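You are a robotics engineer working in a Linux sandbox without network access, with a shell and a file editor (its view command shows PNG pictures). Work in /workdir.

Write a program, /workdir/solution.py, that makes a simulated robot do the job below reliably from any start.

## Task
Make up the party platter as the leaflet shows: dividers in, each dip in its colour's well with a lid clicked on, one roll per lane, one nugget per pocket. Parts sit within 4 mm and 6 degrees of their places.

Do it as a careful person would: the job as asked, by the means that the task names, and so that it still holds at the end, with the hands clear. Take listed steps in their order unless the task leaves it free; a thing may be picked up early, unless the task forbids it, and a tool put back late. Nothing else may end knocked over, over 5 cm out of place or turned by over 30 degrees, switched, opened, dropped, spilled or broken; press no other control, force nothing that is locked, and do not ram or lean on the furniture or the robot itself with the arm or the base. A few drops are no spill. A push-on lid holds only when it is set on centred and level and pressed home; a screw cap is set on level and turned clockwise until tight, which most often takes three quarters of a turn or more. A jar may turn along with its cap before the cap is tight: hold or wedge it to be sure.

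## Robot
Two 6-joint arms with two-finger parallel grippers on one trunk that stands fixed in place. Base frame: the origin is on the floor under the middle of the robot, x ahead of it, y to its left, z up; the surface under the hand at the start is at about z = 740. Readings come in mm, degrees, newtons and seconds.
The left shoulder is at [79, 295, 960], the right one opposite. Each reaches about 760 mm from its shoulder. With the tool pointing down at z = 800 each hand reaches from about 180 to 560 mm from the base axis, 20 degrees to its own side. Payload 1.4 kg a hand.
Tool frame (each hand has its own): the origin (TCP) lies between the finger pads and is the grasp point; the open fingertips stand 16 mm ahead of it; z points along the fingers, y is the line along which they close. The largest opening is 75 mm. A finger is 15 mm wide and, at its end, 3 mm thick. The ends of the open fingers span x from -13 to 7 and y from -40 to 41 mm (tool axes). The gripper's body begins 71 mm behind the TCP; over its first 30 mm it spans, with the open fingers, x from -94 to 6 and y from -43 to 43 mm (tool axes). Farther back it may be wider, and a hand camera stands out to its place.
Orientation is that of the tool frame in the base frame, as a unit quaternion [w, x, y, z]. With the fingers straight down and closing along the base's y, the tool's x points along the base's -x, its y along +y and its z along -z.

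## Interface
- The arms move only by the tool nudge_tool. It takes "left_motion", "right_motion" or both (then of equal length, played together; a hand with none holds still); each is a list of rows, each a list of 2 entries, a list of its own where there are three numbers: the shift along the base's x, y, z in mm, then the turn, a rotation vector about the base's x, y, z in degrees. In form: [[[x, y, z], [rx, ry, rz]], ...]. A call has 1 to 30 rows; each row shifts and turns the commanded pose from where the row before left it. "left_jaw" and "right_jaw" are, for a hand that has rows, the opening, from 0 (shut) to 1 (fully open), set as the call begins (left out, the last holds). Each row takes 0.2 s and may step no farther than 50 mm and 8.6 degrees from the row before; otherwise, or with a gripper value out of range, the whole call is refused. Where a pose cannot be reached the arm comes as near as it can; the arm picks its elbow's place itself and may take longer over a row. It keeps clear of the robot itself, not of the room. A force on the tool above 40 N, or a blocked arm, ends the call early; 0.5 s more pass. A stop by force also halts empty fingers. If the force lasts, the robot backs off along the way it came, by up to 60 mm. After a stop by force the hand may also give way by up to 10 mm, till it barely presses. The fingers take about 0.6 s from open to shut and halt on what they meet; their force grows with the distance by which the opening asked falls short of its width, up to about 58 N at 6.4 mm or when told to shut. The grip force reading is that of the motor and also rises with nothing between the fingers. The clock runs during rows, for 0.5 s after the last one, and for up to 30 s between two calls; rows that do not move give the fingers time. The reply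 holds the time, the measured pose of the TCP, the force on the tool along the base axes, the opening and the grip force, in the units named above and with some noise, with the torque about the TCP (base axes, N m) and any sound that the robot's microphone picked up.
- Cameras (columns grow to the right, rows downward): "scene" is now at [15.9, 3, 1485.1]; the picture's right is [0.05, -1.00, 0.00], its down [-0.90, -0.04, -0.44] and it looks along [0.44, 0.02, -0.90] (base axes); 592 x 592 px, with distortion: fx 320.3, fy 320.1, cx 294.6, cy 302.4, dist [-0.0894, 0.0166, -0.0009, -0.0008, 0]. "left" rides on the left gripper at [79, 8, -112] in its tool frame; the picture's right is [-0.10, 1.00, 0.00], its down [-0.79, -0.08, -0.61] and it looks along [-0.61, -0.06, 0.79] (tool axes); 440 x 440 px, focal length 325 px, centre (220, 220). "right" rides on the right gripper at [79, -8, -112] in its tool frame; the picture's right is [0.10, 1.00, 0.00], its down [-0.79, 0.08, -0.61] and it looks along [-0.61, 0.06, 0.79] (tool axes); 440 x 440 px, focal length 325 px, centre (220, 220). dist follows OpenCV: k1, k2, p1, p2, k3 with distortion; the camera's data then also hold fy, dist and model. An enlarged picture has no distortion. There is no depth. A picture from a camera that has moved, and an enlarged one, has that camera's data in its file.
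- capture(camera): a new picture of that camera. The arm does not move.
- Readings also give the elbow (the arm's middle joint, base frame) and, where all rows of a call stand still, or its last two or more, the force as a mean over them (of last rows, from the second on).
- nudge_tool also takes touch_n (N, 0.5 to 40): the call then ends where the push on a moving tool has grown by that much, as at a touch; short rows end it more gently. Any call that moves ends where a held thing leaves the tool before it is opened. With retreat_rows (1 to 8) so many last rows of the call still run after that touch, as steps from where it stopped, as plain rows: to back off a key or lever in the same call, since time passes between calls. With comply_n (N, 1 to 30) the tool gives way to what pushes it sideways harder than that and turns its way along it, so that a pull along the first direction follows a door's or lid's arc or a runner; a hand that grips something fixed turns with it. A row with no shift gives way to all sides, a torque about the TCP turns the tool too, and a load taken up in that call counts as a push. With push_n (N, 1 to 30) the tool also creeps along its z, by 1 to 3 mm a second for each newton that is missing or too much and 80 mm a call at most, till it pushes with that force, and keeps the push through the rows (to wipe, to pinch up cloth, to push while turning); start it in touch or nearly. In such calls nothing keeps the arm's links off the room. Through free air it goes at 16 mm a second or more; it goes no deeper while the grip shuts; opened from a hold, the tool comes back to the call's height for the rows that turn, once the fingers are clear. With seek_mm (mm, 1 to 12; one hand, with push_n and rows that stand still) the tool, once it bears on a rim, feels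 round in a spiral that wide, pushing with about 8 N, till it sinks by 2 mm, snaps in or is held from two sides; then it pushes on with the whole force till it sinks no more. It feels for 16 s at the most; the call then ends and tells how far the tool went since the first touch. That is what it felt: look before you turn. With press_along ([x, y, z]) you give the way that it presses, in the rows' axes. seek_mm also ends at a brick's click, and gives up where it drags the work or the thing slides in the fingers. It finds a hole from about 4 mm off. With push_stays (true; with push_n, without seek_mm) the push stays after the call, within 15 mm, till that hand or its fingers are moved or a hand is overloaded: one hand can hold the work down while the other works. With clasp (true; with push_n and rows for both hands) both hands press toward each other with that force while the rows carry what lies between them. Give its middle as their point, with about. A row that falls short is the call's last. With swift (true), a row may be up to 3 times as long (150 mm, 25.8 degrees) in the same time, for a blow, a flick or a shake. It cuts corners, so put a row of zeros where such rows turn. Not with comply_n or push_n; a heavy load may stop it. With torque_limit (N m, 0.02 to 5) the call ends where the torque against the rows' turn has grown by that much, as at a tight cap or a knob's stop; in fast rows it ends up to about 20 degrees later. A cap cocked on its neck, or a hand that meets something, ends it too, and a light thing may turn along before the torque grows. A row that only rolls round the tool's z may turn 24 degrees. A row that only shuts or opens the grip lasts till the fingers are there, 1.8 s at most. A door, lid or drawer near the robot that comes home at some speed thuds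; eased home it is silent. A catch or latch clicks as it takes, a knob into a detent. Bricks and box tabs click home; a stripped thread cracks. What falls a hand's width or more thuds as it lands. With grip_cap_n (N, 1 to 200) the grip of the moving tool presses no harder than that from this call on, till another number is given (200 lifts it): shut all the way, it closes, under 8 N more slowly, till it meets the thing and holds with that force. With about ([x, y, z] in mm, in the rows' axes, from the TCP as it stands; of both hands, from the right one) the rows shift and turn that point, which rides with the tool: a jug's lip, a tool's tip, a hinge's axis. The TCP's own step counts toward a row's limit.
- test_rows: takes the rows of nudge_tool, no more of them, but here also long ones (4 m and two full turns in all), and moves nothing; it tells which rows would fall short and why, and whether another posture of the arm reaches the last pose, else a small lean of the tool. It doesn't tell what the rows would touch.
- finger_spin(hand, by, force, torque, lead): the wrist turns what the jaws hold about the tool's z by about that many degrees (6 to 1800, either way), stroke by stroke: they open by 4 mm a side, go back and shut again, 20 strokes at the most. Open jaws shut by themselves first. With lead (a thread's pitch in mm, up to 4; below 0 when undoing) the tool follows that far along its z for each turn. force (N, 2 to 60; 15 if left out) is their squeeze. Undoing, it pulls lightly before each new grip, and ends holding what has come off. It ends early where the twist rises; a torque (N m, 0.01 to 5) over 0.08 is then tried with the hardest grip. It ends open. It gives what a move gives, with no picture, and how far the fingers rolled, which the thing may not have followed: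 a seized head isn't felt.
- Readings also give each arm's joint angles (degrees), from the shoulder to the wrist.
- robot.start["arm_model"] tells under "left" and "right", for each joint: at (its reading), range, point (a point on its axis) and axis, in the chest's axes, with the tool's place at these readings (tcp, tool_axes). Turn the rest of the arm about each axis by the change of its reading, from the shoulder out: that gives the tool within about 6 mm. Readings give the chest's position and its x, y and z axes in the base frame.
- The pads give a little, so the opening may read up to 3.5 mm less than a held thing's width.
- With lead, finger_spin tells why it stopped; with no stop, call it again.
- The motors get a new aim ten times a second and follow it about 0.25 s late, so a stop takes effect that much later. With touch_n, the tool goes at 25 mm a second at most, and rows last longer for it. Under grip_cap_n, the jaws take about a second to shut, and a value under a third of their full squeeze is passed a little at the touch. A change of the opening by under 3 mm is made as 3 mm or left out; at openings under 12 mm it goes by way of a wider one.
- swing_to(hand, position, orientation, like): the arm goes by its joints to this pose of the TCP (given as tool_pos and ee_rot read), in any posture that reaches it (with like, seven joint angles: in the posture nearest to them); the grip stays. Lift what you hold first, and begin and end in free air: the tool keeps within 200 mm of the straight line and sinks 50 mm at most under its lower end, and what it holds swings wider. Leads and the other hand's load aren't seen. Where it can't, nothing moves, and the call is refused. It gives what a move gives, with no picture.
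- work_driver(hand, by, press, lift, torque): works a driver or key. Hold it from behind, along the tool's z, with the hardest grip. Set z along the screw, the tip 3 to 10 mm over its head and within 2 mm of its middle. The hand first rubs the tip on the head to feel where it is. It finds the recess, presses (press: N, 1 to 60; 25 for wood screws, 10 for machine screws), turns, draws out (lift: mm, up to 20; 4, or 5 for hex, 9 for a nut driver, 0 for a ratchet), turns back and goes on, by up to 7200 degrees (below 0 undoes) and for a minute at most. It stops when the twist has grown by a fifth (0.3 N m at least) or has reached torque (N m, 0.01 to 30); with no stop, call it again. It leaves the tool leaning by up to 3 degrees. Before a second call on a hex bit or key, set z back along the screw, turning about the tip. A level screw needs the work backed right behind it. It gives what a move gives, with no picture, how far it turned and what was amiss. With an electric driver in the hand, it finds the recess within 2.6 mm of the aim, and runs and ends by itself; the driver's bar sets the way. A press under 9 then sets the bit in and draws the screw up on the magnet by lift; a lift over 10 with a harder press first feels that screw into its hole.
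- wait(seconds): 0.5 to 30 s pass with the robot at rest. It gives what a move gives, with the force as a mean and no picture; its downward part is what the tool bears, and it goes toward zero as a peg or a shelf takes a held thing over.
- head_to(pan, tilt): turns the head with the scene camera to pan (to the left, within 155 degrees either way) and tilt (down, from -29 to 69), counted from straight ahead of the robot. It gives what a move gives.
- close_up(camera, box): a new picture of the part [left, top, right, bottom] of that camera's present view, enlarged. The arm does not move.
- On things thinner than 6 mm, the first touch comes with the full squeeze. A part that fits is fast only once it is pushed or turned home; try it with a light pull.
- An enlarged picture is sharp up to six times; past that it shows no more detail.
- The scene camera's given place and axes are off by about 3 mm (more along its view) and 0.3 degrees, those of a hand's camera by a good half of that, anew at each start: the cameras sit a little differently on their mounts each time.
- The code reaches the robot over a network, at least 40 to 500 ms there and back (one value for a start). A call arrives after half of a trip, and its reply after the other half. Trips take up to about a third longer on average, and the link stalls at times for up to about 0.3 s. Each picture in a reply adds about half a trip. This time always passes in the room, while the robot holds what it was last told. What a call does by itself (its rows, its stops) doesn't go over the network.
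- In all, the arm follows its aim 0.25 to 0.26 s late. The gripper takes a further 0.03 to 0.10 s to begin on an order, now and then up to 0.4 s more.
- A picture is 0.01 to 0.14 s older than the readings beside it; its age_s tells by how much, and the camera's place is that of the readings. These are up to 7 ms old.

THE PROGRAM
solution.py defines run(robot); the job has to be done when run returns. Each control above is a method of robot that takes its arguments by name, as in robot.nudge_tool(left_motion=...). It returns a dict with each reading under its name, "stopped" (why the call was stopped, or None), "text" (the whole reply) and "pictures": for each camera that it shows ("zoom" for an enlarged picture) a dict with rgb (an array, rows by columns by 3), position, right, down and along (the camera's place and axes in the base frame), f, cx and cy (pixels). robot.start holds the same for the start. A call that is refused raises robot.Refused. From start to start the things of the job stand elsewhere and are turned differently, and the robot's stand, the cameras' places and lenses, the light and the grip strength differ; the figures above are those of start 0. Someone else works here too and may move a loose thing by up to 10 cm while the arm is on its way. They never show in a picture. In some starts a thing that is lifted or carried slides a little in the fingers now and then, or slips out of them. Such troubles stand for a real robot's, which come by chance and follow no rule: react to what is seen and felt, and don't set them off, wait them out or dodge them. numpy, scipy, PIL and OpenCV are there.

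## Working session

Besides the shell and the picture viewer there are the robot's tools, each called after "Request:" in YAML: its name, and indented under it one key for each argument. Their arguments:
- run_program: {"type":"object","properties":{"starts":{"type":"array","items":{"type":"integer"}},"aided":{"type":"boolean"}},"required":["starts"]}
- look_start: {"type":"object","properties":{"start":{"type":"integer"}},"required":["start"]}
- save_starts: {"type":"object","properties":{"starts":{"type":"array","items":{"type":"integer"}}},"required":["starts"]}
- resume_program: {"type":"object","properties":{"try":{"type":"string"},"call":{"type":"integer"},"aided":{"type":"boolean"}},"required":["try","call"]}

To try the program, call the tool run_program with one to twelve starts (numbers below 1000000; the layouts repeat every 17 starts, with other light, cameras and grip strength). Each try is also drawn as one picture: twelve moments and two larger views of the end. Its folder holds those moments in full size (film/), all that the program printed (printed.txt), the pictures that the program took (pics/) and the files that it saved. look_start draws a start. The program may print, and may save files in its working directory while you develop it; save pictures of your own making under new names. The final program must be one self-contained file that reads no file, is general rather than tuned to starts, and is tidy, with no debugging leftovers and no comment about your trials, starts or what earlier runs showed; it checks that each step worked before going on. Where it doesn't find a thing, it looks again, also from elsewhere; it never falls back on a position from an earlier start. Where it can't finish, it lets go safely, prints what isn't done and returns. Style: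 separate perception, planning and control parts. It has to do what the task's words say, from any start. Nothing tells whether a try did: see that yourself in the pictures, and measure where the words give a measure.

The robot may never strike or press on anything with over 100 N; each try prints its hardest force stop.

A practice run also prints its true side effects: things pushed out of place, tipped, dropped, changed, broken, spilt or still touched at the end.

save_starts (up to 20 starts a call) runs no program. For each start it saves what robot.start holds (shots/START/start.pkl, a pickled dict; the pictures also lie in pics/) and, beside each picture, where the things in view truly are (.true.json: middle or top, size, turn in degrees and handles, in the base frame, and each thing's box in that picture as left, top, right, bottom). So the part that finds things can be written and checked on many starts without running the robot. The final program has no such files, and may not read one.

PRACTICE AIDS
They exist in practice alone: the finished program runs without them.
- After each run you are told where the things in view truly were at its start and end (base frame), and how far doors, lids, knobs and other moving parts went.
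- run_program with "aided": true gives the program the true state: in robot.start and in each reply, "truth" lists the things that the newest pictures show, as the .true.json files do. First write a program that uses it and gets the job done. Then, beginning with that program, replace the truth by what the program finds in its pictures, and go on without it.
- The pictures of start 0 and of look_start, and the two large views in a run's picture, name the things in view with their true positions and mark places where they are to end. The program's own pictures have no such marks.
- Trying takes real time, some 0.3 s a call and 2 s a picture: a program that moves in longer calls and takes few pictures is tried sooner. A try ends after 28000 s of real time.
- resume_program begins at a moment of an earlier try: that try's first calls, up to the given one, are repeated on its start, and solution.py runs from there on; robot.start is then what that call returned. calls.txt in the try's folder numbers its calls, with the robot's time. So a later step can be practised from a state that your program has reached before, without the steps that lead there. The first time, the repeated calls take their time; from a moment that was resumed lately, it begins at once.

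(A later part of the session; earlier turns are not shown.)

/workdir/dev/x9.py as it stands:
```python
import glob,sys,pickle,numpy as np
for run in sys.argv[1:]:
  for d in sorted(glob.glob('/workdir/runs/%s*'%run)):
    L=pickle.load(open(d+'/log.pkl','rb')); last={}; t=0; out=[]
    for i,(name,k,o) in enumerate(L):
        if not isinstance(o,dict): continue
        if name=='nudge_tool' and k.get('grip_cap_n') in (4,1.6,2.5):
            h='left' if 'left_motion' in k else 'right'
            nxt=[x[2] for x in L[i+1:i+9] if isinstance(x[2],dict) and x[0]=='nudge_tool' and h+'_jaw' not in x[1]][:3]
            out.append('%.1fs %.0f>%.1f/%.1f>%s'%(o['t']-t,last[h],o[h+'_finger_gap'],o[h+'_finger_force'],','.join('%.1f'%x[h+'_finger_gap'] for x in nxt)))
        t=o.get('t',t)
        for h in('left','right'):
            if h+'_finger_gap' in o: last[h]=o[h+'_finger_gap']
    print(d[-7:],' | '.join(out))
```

```bash
cd /workdir; grep -l -E "^pos |'pos'|pos 24.5|^course" runs/*/out.txt runs/*/printed.txt 2>/dev/null | head; for f in $(grep -l -E "^pos " runs/*/out.txt); do echo $f; grep -E "^pos|^free" $f | cut -c1-500; done | head -40
```

```text
runs/029_start24/out.txt
runs/029_start35/out.txt
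runs/029_start36/out.txt
runs/029_start44/out.txt
runs/032_start24/out.txt
runs/032_start35/out.txt
runs/032_start24/out.txt
free 1 1 0.8:64.9/0.1 0.8:53.0/0.1 0.8:41.0/0.0 0.7:29.2/0.2
free 1 2 1.0:62.7/0.0 0.8:52.9/0.0 0.8:40.8/0.1 0.8:28.7/0.1
free 1 3 1.2:59.7/0.1 0.9:46.6/0.1 0.8:34.7/0.0 0.8:22.6/0.0
free 4 1 1.4:57.0/0.0 0.8:45.1/0.1 0.8:33.0/0.0 0.8:21.1/0.2
free 4 2 1.1:61.9/0.1 1.2:43.7/0.0 0.8:31.6/0.0 0.8:19.7/0.1
free 4 3 1.3:57.0/0.0 0.7:45.1/0.1 0.8:35.4/0.1 0.8:23.3/0.0
free 7 1 1.3:56.8/0.0 0.7:44.9/0.3 0.8:33.3/0.0 0.9:20.7/0.1
free 7 2 0.9:62.4/0.1 0.8:50.3/0.0 0.8:41.0/0.0 0.9:25.8/0.1
free 7 3 1.1:60.2/0.2 0.8:49.0/0.0 0.8:38.9/0.1 0.9:24.0/0.1
free 200 1 1.3:0.0/44.7 0.7:0.0/44.1 0.8:0.0/44.6 0.8:0.0/44.2
free 200 2 1.5:0.0/44.4 0.7:0.0/44.7 0.8:0.0/44.6 0.8:0.0/44.3
free 200 3 1.2:0.0/44.3 0.7:0.0/44.3 0.8:0.0/44.8 0.8:0.0/44.4
pos 26.6 25.2/2.9 26.5/0.9 26.5/0.7! 26.5/0.0 26.5/0.0 26.5/0.0 26.5/0.0 26.5/0.0 26.5/0.1 26.5/0.1 26.5/0.1 26.5/0.1 26.5/0.1 26.5/0.1 26.5/0.0 26.5/0.0 26.5/0.0 26.5/0.1 26.5/0.0 26.5/0.0 26.5/0.0 26.5/0.0 26.5/0.1 26.5/0.0 26.5/0.1 26.5/0.1 26.5/0.1 26.5/0.0 26.5/0.1 26.5/0.1 26.5/0.1 26.5/0.0 26.5/0.1 26.5/0.1 26.5/0.1 26.5/0.0 26.5/0.1 26.5/0.2 26.5/0.1 26.5/0.1 26.5/0.0 26.5/0.0 26.5/0.0 26.5/0.1 26.5/0.1 26.5/0.0 26.5/0.0 26.5/0.1 26.5/0.1 26.5/0.0 26.5/0.0 26.5/0.0 26.5/0.1 26.5/0.0 26.5
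pos 26.1 24.8/3.0 26.2/2.0! 25.5/2.0! 25.8/0.0 25.8/0.1 25.8/0.0 25.8/0.0 25.8/0.0 25.8/0.0 25.8/0.1 25.8/0.1 25.8/0.0 25.8/0.1 25.8/0.0 25.8/0.0 25.8/0.0 25.8/0.0 25.8/0.1 25.8/0.1 25.8/0.0 25.8/0.0 25.8/0.0 25.8/0.0 25.8/0.0 25.8/0.1 25.8/0.1 25.8/0.1 25.8/0.1 25.8/0.1 25.8/0.1 25.8/0.1 25.8/0.1 25.8/0.1 25.8/0.1 25.8/0.0 25.8/0.1 25.8/0.1 25.8/0.0 25.8/0.0 25.8/0.0 25.8/0.0 25.8/0.0 25.8/0.0 25.8/0.0 25.8/0.1 25.8/0.1 25.8/0.1 25.8/0.1 25.8/0.2 25.8/0.0 25.8/0.1 25.8/0.1 25.8/0.0 25.8/0.0 25.
pos 25.6 24.5/3.3! 25.5/0.0! 25.5/0.1 25.5/0.0 25.5/0.1 25.5/0.3 25.5/0.1 25.5/0.1 25.5/0.0 25.5/0.1 25.5/0.1 25.5/0.2 25.5/0.0 25.5/0.1 25.5/0.0 25.5/0.0 25.5/0.1 25.5/0.1 25.5/0.1 25.5/0.0 25.5/0.2 25.5/0.1 25.5/0.0 25.5/0.1 25.5/0.0 25.5/0.1 25.5/0.0 25.5/0.0 25.5/0.1 25.5/0.1 25.5/0.0 25.5/0.0 25.5/0.1 25.5/0.2 25.5/0.1 25.5/0.0 25.5/0.1 25.5/0.0 25.5/0.1 25.5/0.1 25.5/0.0 25.5/0.1 25.5/0.0 25.5/0.1 25.5/0.0 25.5/0.0 25.5/0.1 25.5/0.1 25.5/0.1 25.5/0.0 25.5/0.0 25.5/0.0 25.5/0.0 25.5/0.1 25.
runs/032_start35/out.txt
free 1 1 1.4:55.9/0.1 0.8:44.1/0.0 0.8:31.9/0.1 0.8:20.1/0.1
free 1 2 1.0:63.1/0.0 1.0:47.9/0.1 0.7:36.1/0.1 0.9:23.9/0.1
free 1 3 1.2:58.5/0.0 0.7:46.7/0.0 0.8:37.6/0.0 0.8:25.5/0.0
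free 4 1 1.3:57.0/0.1 0.8:45.2/0.1 0.8:33.1/0.1 0.8:21.3/0.0
free 4 2 1.1:60.0/0.0 0.7:49.8/0.1 0.8:39.1/0.1 0.8:27.0/0.1
free 4 3 1.2:58.9/0.0 0.8:46.7/0.1 1.2:28.9/0.0 0.8:16.7/0.1
free 7 1 1.3:57.0/0.1 1.0:42.2/0.1 0.8:30.0/0.0 0.8:17.9/0.1
free 7 2 1.0:60.0/0.0 0.8:49.8/0.1 0.9:36.1/0.1 0.9:20.9/0.1
free 7 3 1.3:57.0/0.1 0.8:44.8/0.1 0.8:33.1/0.0 0.8:20.9/0.1
free 200 1 1.2:0.0/42.9 0.8:0.0/42.1 0.8:0.0/42.2 0.7:0.0/42.7
free 200 2 1.0:0.0/41.9 0.7:0.0/42.6 0.8:0.0/42.6 0.8:0.0/42.2
free 200 3 1.1:0.0/39.0 0.8:0.0/37.6 0.8:0.0/37.8 0.7:0.0/38.6
pos 26.6 27.0/0.9! 27.0/0.8 25.5/2.3! 27.0/1.4! 27.0/0.1 27.0/0.0 27.0/0.1 27.0/0.0 27.0/0.1 27.0/0.1 27.0/0.1 27.0/0.1 27.0/0.2 27.0/0.0 27.0/0.0 27.0/0.0 27.0/0.0 27.0/0.1 27.0/0.0 27.0/0.0 27.0/0.0 27.0/0.0 27.0/0.1 27.0/0.1 27.0/0.0 27.0/0.1 27.0/0.0 27.0/0.0 27.0/0.1 27.0/0.1 27.0/0.1 27.0/0.0 27.0/0.0 27.0/0.0 27.0/0.1 27.0/0.0 27.0/0.0 27.0/0.1 27.0/0.0 27.0/0.0 27.0/0.0 27.0/0.1 27.0/0.0 27.0/0.1 27.0/0.1 27.0/0.0 27.0/0.1 27.0/0.1 27.0/0.2 27.0/0.0 27.0/0.1 27.0/0.1 27.0/0.1 27.0/0.0 27
pos 26.1 26.2/1.5 25.1/2.7! 26.2/1.3 25.1/2.4! 24.7/2.9! 25.8/2.2! 26.2/1.7 24.7/3.1! 25.1/3.1! 26.2/2.0 25.1/2.7! 26.2/1.3! 25.8/0.2 25.8/0.0 25.8/0.1 25.8/0.0 25.8/0.1 25.8/0.2 25.8/0.0 25.8/0.0 25.8/0.1 25.8/0.1 25.8/0.2 25.8/0.0 25.8/0.1 25.8/0.0 25.8/0.0 25.8/0.1 25.8/0.0 25.8/0.0 25.8/0.1 25.8/0.1 25.8/0.0 25.8/0.1 25.8/0.0 25.8/0.2 25.8/0.0 25.8/0.0 25.8/0.0 25.8/0.1 25.8/0.0 25.8/0.1 25.8/0.0 25.8/0.2 25.8/0.0 25.8/0.1 25.8/0.0 25.8/0.0 25.8/0.1 25.8/0.0 25.8/0.1 25.8/0.1 25.8/0.2 25.8/0
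pos 25.6 24.3/3.6! 25.8/1.8 23.9/4.4! 25.5/2.6! 25.8/2.0 24.3/3.6! 25.8/1.9! 23.9/4.3! 25.5/2.1! 25.8/1.9 25.1/2.8! 24.3/3.8 25.8/1.9 23.9/4.0! 25.5/2.1! 25.8/2.3 25.1/3.0! 25.1/3.4! 25.1/3.2! 25.5/2.0! 25.8/2.0 25.1/2.8! 24.7/3.2! 25.8/1.8 25.1/2.7! 25.5/2.8! 25.8/1.6 24.7/3.3! 25.8/0.0! 25.8/0.0 25.8/0.1 25.8/0.1 25.8/0.1 25.8/0.2 25.8/0.0 25.8/0.0 25.8/0.1 25.8/0.0 25.8/0.0 25.8/0.0 25.8/0.0 25.8/0.0 25.8/0.1 25.8/0.1 25.8/0.1 25.8/0.0 25.8/0.2 25.8/0.1 25.8/0.1 25.8/0.0 25.8/0.1 25.8/0.0 25.
```

```bash
cd /workdir; for f in runs/030*/out.txt; do echo $f; grep -E "^roll" $f | cut -c1-420; done | head -24; python3 dev/x9.py 035 | cut -c1-420; cat dev/x7.py
```

```text
runs/030_start24/out.txt
roll (30, 25.2, 200) left 29.9>24.7/3.9!>25.3/0.0 30.3>25.3/0.1 30.3>25.3/0.1 30.3>25.3/0.1 30.3>25.3/0.0 30.3>25.3/0.1 30.3>25.3/0.1 30.3>25.3/0.1 30.3>25.3/0.0 30.3>25.3/0.1 30.3>25.3/0.0 30.3>25.3/0.1 30.3>25.3/0.1 30.3>25.3/0.0 30.3>25.3/0.1 30.3>25.3/0.1
roll (36, 25.2, 200) left 36.4>24.5/2.6!>24.5/3.7 36.4>24.1/3.8!>24.1/3.7 36.2>23.6/4.7!>23.8/4.7 35.9>25.2/2.6!>25.2/2.5 36.2>23.8/4.4!>24.0/4.3 35.9>24.5/2.7!>24.7/3.1 35.5>25.2/2.1 36.2>25.5/0.2!>25.5/0.1 35.5>25.5/0.2 35.5>25.5/0.1 35.5>25.5/0.0 35.5>25.5/0.0 35.5>25.5/0.1 35.5>25.5/0.0 35.5>25.5/0.0 35.5>25.5/0.0
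roll (28.7, 25.2, 200) left 28.6>23.5/5.4 28.6>23.5/5.5 28.6>24.0/4.3!>24.0/4.9 28.9>23.0/6.4 29.1>24.8/2.7 28.9>24.8/2.8 28.9>23.8/4.9 28.9>24.8/3.4 28.7>23.0/6.3 29.1>24.1/4.5 29.1>24.3/3.3 28.4>24.1/4.0 29.2>24.3/3.4!>24.3/3.6 28.4>25.5/0.1 28.6>25.5/0.0 28.6>25.5/0.0
roll (30, 25.2, 4) left 30.4>24.5/3.6!>24.5/3.6 28.6>25.2/0.0!>25.2/0.0 30.1>26.2/0.2 30.1>26.2/0.1 30.1>24.1/0.1 30.1>24.1/0.1 30.1>26.2/0.0 30.1>24.1/0.2 31.1>24.1/0.1 28.2>24.3/0.0 30.3>24.3/0.0 30.3>26.4/0.0 30.3>26.4/0.0 30.3>26.4/0.1 30.3>26.4/0.0 28.2>24.3/0.0
roll (30, np.float64(24.0), 200) left 30.3>22.3/6.1!>22.3/7.1 30.3>21.8/7.5!>24.0/0.0 29.9>24.0/0.1 29.9>24.0/0.0 29.9>23.0/0.1 29.9>23.0/0.1 29.9>23.0/0.0 29.9>23.0/0.1 29.9>21.9/0.0 29.9>22.1/1.1 30.1>21.2/0.8 30.3>21.4/1.4 30.4>19.7/2.0 29.8>21.4/0.0
runs/030_start35/out.txt
roll (30, 25.2, 200) left 30.0>25.5/2.4 30.4>23.9/4.3!>23.9/4.0 30.0>25.5/2.1 30.4>23.9/4.6 30.0>25.5/2.5!>25.5/2.7 30.4>23.9/4.9!>23.9/4.8 29.6>25.5/3.1!>25.5/2.3 30.4>25.8/2.1 29.6>24.3/3.6 30.4>23.9/4.4!>23.9/4.2 30.0>25.5/2.1 30.4>24.3/3.7!>24.3/3.8 30.4>23.9/4.7!>23.9/4.6 30.0>25.5/2.9!>25.5/2.5! 30.4>23.9/5.1!>23.9/5.3 29.6>25.5/2.6!>25.5/2.3
roll (36, 25.2, 200) left 36.5>25.5/1.9 35.7>24.7/3.3!>24.7/2.9 35.7>25.5/2.8!>25.1/2.9 36.1>25.5/2.3 35.7>25.1/2.7!>25.1/2.3 36.1>25.5/1.7 35.7>25.1/2.1!>25.1/2.4 36.1>25.5/1.8 35.7>24.3/2.9!>24.3/3.3 35.3>24.7/3.1!>24.7/2.4 35.7>25.1/2.7!>25.1/2.4 36.1>25.5/2.1 35.7>24.3/3.2!>24.3/3.2 36.5>24.3/3.5!>24.3/3.6 36.5>23.9/4.1!>23.9/4.0 35.7>25.5/2.5!>25.5/2.0
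roll (28.7, 25.2, 200) left 28.1>25.1/3.2!>25.1/3.4 28.9>24.7/3.9 28.5>24.3/4.2 28.5>25.1/3.2!>25.1/3.5 28.9>24.7/3.2 28.5>24.3/4.2 28.5>25.1/3.1!>25.1/3.4 28.9>24.7/3.8 28.5>24.3/4.0 28.5>25.1/3.2!>25.1/3.2 28.9>24.7/3.6 28.5>24.3/3.7 28.5>25.1/3.0!>25.1/3.2 28.9>24.7/3.7 28.5>24.3/4.2 28.5>25.1/2.8!>25.1/2.9
roll (30, 25.2, 4) left 30.8>19.0/6.7!>25.8/0.0 29.6>23.9/0.0 29.6>23.9/0.0 29.6>23.9/0.1 29.6>25.8/0.1 29.6>25.8/0.0 29.6>25.8/0.1 29.6>25.8/0.0 30.8>23.9/0.0 29.6>25.8/0.1 29.6>25.8/0.1 30.8>24.7/0.0 29.6>25.8/0.1 29.6>23.9/0.0 29.6>25.8/0.0 29.6>25.8/0.1
roll (30, np.float64(24.0), 200) left 29.6>24.3/3.7 30.4>23.9/4.5!>23.9/4.6 30.0>23.2/6.1!>23.2/6.0 30.4>23.9/4.4 30.0>23.9/4.7 29.6>23.6/4.8 29.6>22.8/0.0!>22.8/0.0 29.6>22.8/0.0 29.6>21.7/0.1 29.6>21.7/0.1 29.6>21.7/0.0 29.6>21.7/0.0 29.6>20.9/0.2 30.0>20.9/0.3
runs/030_start44/out.txt
roll (30, 25.2, 200) left 30.0>25.5/2.2 30.3>23.7/5.1!>23.7/4.9 29.7>25.2/2.9!>25.2/2.9 30.3>25.5/3.0 29.7>24.3/4.0!>24.3/4.3 30.3>25.5/1.6 29.7>24.0/4.2!>24.0/4.3 30.0>25.5/2.6 30.6>24.0/4.6!>24.0/4.4 30.0>25.5/2.5 30.3>24.0/4.5!>24.0/4.6 30.0>25.5/2.4 30.6>24.3/4.3!>24.3/4.0 30.3>25.5/2.0 29.7>24.3/4.4!>24.3/3.8 30.3>23.7/4.5!>23.7/4.5
roll (36, 25.2, 200) left 35.7>25.2/2.4!>25.2/2.5 36.3>25.5/1.9 35.7>24.6/2.9!>24.6/3.4 35.7>25.2/2.6!>25.2/2.8 36.3>25.5/1.6 35.7>24.9/2.7!>24.9/2.7 35.7>25.2/3.0!>25.2/2.4 36.3>25.5/2.4 35.7>24.3/3.7!>24.3/4.2 36.3>25.5/0.1!>25.5/0.1 35.7>25.5/0.1 35.7>25.5/0.1 35.7>25.5/0.0 35.7>25.5/0.0 35.7>25.5/0.1 35.7>25.5/0.1
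roll (28.7, 25.2, 200) left 28.5>25.2/3.0!>25.2/2.1 29.1>24.6/3.3!>24.6/2.6 28.8>24.3/3.4!>24.3/3.3 28.5>24.9/3.0!>24.9/3.2 29.1>24.6/3.2!>24.6/3.2 28.5>25.2/2.3!>25.2/2.4 29.1>25.5/2.2 28.5>24.9/2.9!>24.9/2.7 29.1>24.6/3.2!>24.6/3.2 28.8>25.2/2.3!>25.2/2.9 29.1>25.5/2.6 28.5>25.2/2.5!>25.2/2.1 29.1>25.5/2.3 28.5>24.9/2.5!>24.9/3.0 29.1>24.6/3.3!>24.6/3.5 28.8>25.2/2.5!>25.2/3.2
roll (30, 25.2, 4) left 30.3>24.3/4.6!>24.3/4.2 30.3>24.3/3.3!>24.3/3.6 30.3>24.3/3.7!>24.3/3.7 30.3>24.3/3.6!>24.3/3.6 30.3>24.3/4.2!>24.3/3.8 30.3>24.3/3.4!>24.3/4.2 30.3>23.4/5.1!>23.4/5.2 29.4>22.8/7.0!>25.5/2.2 29.7>23.1/6.6!>25.8/2.6 30.3>24.3/4.2!>24.3/3.8 30.3>24.3/3.2!>24.3/4.0 30.3>25.8/0.1 29.7>25.8/0.0 30.6>24.6/0.1 29.7>25.5/0.1 29.7>25.5/0.0
roll (30, np.float64(24.0), 200) left 29.7>24.3/3.7 30.3>23.1/6.3!>23.1/5.9 30.3>24.0/4.5 30.0>23.7/4.7 29.7>23.7/5.1 29.7>23.7/5.6 29.7>23.4/5.5 29.4>23.4/5.3 30.6>22.8/6.1 29.7>22.8/6.4 29.7>21.9/4.2!>21.9/4.4 30.0>21.0/6.6!>21.0/6.6 30.0>21.9/4.2 29.7>21.6/5.5
start62 3.7s 44>23.0/6.2>23.0,23.0,23.0 | 3.7s 44>25.6/2.7>25.6,25.6,25.6 | 3.7s 44>24.4/3.5>24.4,24.4,24.4 | 3.9s 44>26.0/1.4>26.0,26.0,26.0 | 3.8s 44>23.4/4.7>23.4,23.2,23.2 | 3.8s 44>25.8/1.6>25.8,25.8,25.8
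start63 3.8s 44>25.9/1.9>25.9,25.9,26.2 | 3.6s 44>23.4/5.0>23.4,23.4,23.4 | 3.6s 44>23.4/5.4>23.4,23.4,23.4 | 3.8s 44>23.4/5.1>23.4,23.4,23.4 | 3.6s 43>24.1/3.9>24.1,24.1,24.1 | 3.5s 44>25.9/1.8>25.9,25.9,25.9
start64 3.4s 44>24.3/3.6>24.3,24.3,24.3 | 3.7s 44>23.5/5.1>23.5,23.5,23.5 | 3.5s 44>23.7/4.8>23.7,23.7,23.7 | 3.4s 44>26.0/1.8>26.0,26.0,26.0 | 3.6s 44>23.3/5.2>23.3,23.3,23.3 | 3.4s 43>24.1/3.1>24.1,24.1,24.1
start65 3.4s 44>25.6/2.1>25.6,25.6,25.6 | 3.5s 44>26.2/1.5>26.2,26.2,26.2 | 3.5s 44>23.4/4.8>23.4,23.4,23.4 | 3.5s 44>23.4/4.8>23.4,23.4,23.4 | 3.9s 44>25.9/1.8>25.9,25.9,25.9 | 3.8s 44>23.4/5.2>23.4,23.4,23.4 | 3.6s 35>17.3/5.3>34.6,34.6,34.6 | 3.3s 35>18.6/5.0>34.6,34.6,34.6 | 3.3s 35>20.2/2.4>20.2,20.2,20.2
start66 3.7s 43>24.2/3.9>24.2,24.2,24.2 | 3.7s 44>25.9/2.1>25.9,25.9,25.9 | 3.7s 44>25.6/2.1>25.6,25.6,25.6 | 3.9s 44>25.6/2.0>25.6,25.6,25.6 | 3.9s 44>26.1/2.4>26.1,26.1,26.1 | 3.7s 44>25.7/2.2>25.7,25.7,25.7
start67 3.8s 44>25.6/2.4>25.6,25.6,25.6 | 3.7s 44>25.2/2.6>25.2,25.2,25.2 | 4.1s 44>25.8/1.8>25.8,25.8,25.8 | 3.8s 44>25.6/1.9>25.6,25.6,25.6 | 3.9s 44>25.2/2.3>25.2,25.2,25.2 | 4.0s 44>25.8/2.4>25.8,25.8,25.8
start68 3.6s 44>25.3/3.1>25.3,25.3,25.3 | 3.8s 44>25.8/1.4>25.8,25.8,25.8 | 3.7s 44>25.4/2.0>25.4,25.4,25.4 | 3.8s 44>23.7/5.0>23.7,23.7,23.7 | 3.7s 44>24.3/3.4>24.3,24.3,24.3 | 3.6s 44>25.8/2.0>25.8,25.8,25.8
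start71 3.5s 44>26.2/2.3>26.2,26.2,26.2 | 3.7s 44>25.8/2.3>25.6,25.6,25.6 | 3.2s 38>25.2/2.3>25.2,25.2,25.2 | 3.4s 44>25.6/2.2>25.6,25.6,25.6 | 3.4s 44>25.2/2.2>25.2,25.2,25.2 | 3.4s 44>25.8/2.2>25.8,25.8,25.8 | 3.6s 44>22.8/5.7>22.8,22.8,22.8 | 3.5s 44>25.6/2.3>25.6,25.6,25.6
start75 3.4s 44>24.4/4.1>24.4,24.4,24.4 | 3.4s 44>26.0/2.0>26.0,26.0,26.0 | 3.4s 44>24.6/3.3>24.6,24.6,24.6 | 3.6s 44>26.2/1.7>26.2,26.2,26.2 | 3.7s 44>23.3/5.4>23.3,23.3,23.3 | 3.6s 44>23.3/5.3>23.3,23.3,23.3 | 3.0s 35>23.3/4.5>23.3,23.3,23.3
start76 3.6s 44>23.0/6.4>23.0,23.0,23.0 | 3.5s 44>24.5/3.3>24.5,24.5,24.5 | 3.7s 44>24.5/3.1>24.5,24.5,24.5 | 3.5s 44>23.8/4.8>23.8,23.8,23.8 | 4.3s 44>20.9/6.2>20.9,20.9,20.9 | 3.3s 35>22.3/2.5>22.3,22.3,22.3
def run(robot):
    robot=_S['log']=Log(robot)
    try:
        job=Job(robot); job.get_ready(); T=job.table; H=job.hands
        used=[]; rng=np.random.default_rng(int(abs(T.platter[0,3])*100))
        for k in range(3):
            P=Planner(T); best=None
            for p in T.parts_of(NUGGET):
                if p in used: continue
                for sgn in (1,-1):
                    goal,_=T.on_edge(NUGGET,p.pose,sgn*62)
                    m=P.direct(p,p.pose,goal,25)
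                    if m and m.width>45: m.cost+=3*(sgn<0)*(k<2)+3*(sgn>0)*(k==2)
                    if m and m.width>45 and (not best or m.cost<best.cost): best=m
            if not best: break
            used.append(best.part)
            try:
                H.approach(best,.2); Planner(T).still_possible(best); H.take(best); H.put(best.goal); H.check_put(best)
                say('STOOD',slant(best.part.pose))
            except Setback as e: say('setback',e); H.check_load(); H.leave()
        job.search_closely(job.survey())
        say('SLANTS',[(p.centre.round(),round(slant(p.pose))) for p in T.parts_of(NUGGET)])
        job.do_step(NUGGET); job.do_step(ROLL)
        H.leave(); job.report()
    except Exception: say(_tb.format_exc())
    finally:
        robot.save(); _pk.dump({'lag':_S['lag'],'views':_S.get('views'),'world':(T.boards,T.leaflet,T.clips,[p.hue for p in T.places])},open('dev.pkl','wb'))
```

```bash
cd /workdir; cat dev/y1.py; python3 dev/y1.py roll 035 | tail -80
```

```text
import glob,sys,re,numpy as np
np.set_printoptions(precision=2,suppress=True,linewidth=200)
def vec(s): return np.array([float(x) for x in re.findall(r'-?\d+\.?\d*',s)])
kind=sys.argv[1]
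for run in sys.argv[2:]:
    rows=[]
    for d in sorted(glob.glob('/workdir/runs/%s*'%run)):
        cur=None
        for l in open(d+'/out.txt'):
            if 'MOVE' in l:
                m=re.search(r'MOVE (.) (\w+)\((-?\d+),(-?\d+)\)->\((-?\d+),(-?\d+)\)(\*?) c\S+ y(\S+) t(\S+) l(\S+) a(\S+)',l)
                cur=dict(far=abs(int(m[4])-int(m[6]))>30,yaw=float(m[8]),tilt=float(m[9]),lean=float(m[10]),x=int(m[5])) if m[2]==kind and not m[7] else None
            elif cur is not None:
                b=re.findall(r'\[([^\]]*)\]',l)
                if l.startswith('  held'): cur['held']=vec(b[0]); cur['herr']=vec(b[1]) if len(b)>1 else np.full(3,np.nan)
                if l.startswith('  shut'): cur['gap']=vec(l)[0]
                if l.startswith('  down') and 'held' in cur: cur['miss']=vec(b[0])
                if l.startswith('  put') and 'miss' in cur and len(b)>2:
                    rows.append(np.r_[cur['far'],abs(cur['yaw'])>90,cur['gap'],cur['held'][:3],cur['herr'],cur['miss'][:3],vec(b[0]),vec(b[2]),cur['tilt'],cur['lean'],cur['x']])
    R=np.array(rows)
    for far in (1,0):
      for y in (0,1):
        Q=R[(R[:,0]==far)&(R[:,1]==y)]
        if len(Q)<2: continue
        f=lambda a:'%s±%s'%(np.nanmean(a,0),np.nanstd(a,0))
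        print(run,'far',far,'yaw180',y,len(Q)); print('   heldchg',f(Q[:,3:6]),'helderr',f(Q[:,6:9]),'miss',f(Q[:,9:12])); print('   seen-goal',f(Q[:,12:15]),'seen-true',f(Q[:,15:18]),'true-goal',f(Q[:,12:15]-Q[:,15:18]))
    Q=R[R[:,0]==1]; s=np.where(Q[:,1]==1,1,-1)
    for lo,hi in ((21,22.5),(22.5,23.3),(23.3,24.2),(24.2,25.3),(25.3,27)):
        m=(Q[:,2]>=lo)&(Q[:,2]<hi)
        if m.sum()>2: print('  gap',lo,hi,m.sum(),'held x chg %.2f'%Q[m,3].mean(),'helderr %.2f'%np.nanmean((s*(Q[:,7]+.56))[m]),'true-goal %.2f ± %.2f'%((s*(Q[:,13]-Q[:,16]-.56))[m].mean(),(s*(Q[:,13]-Q[:,16]-.56))[m].std()),'seen %.2f'%(s*Q[:,13])[m].mean())
035 far 1 yaw180 0 20
   heldchg [-0.48 -0.02  1.01]±[1.07 0.8  0.78] helderr [-0.26 -0.71 -1.03]±[0.73 0.91 1.21] miss [0.01 0.01 0.19]±[0.62 0.47 0.66]
   seen-goal [ 0.17 -0.39 -0.09]±[1.17 0.68 0.07] seen-true [-0.12 -0.48 -0.54]±[0.62 0.84 0.25] true-goal [0.3  0.09 0.45]±[1.37 0.91 0.22]
035 far 1 yaw180 1 40
   heldchg [-1.28  0.34  0.02]±[1.59 0.51 0.26] helderr [ 0.17 -0.32  0.55]±[0.89 1.6  0.95] miss [-0.21  0.23 -0.04]±[0.58 0.47 0.65]
   seen-goal [-0.49 -1.49 -0.04]±[0.84 1.38 0.11] seen-true [-0.   -1.25 -0.54]±[0.79 1.   0.11] true-goal [-0.49 -0.23  0.5 ]±[1.11 1.73 0.  ]
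035 far 0 yaw180 1 3
   heldchg [ 3.   -0.03  0.67]±[2.9  0.41 0.66] helderr [ 0.3  -1.47 -0.43]±[1.02 1.55 0.42] miss [ 0.27 -0.    0.17]±[0.42 0.22 0.42]
   seen-goal [-0.7   0.17 -0.07]±[0.36 1.29 0.05] seen-true [-0.8  -1.13 -0.57]±[1.36 0.53 0.05] true-goal [0.1 1.3 0.5]±[1.02 1.53 0.  ]
  gap 23.3 24.2 16 held x chg -1.21 helderr -0.51 true-goal 0.36 ± 1.03 seen -0.68
  gap 24.2 25.3 11 held x chg -1.79 helderr 0.61 true-goal -0.75 ± 0.95 seen -1.07
  gap 25.3 27 29 held x chg -0.54 helderr 0.47 true-goal -0.59 ± 1.96 seen -0.90
```

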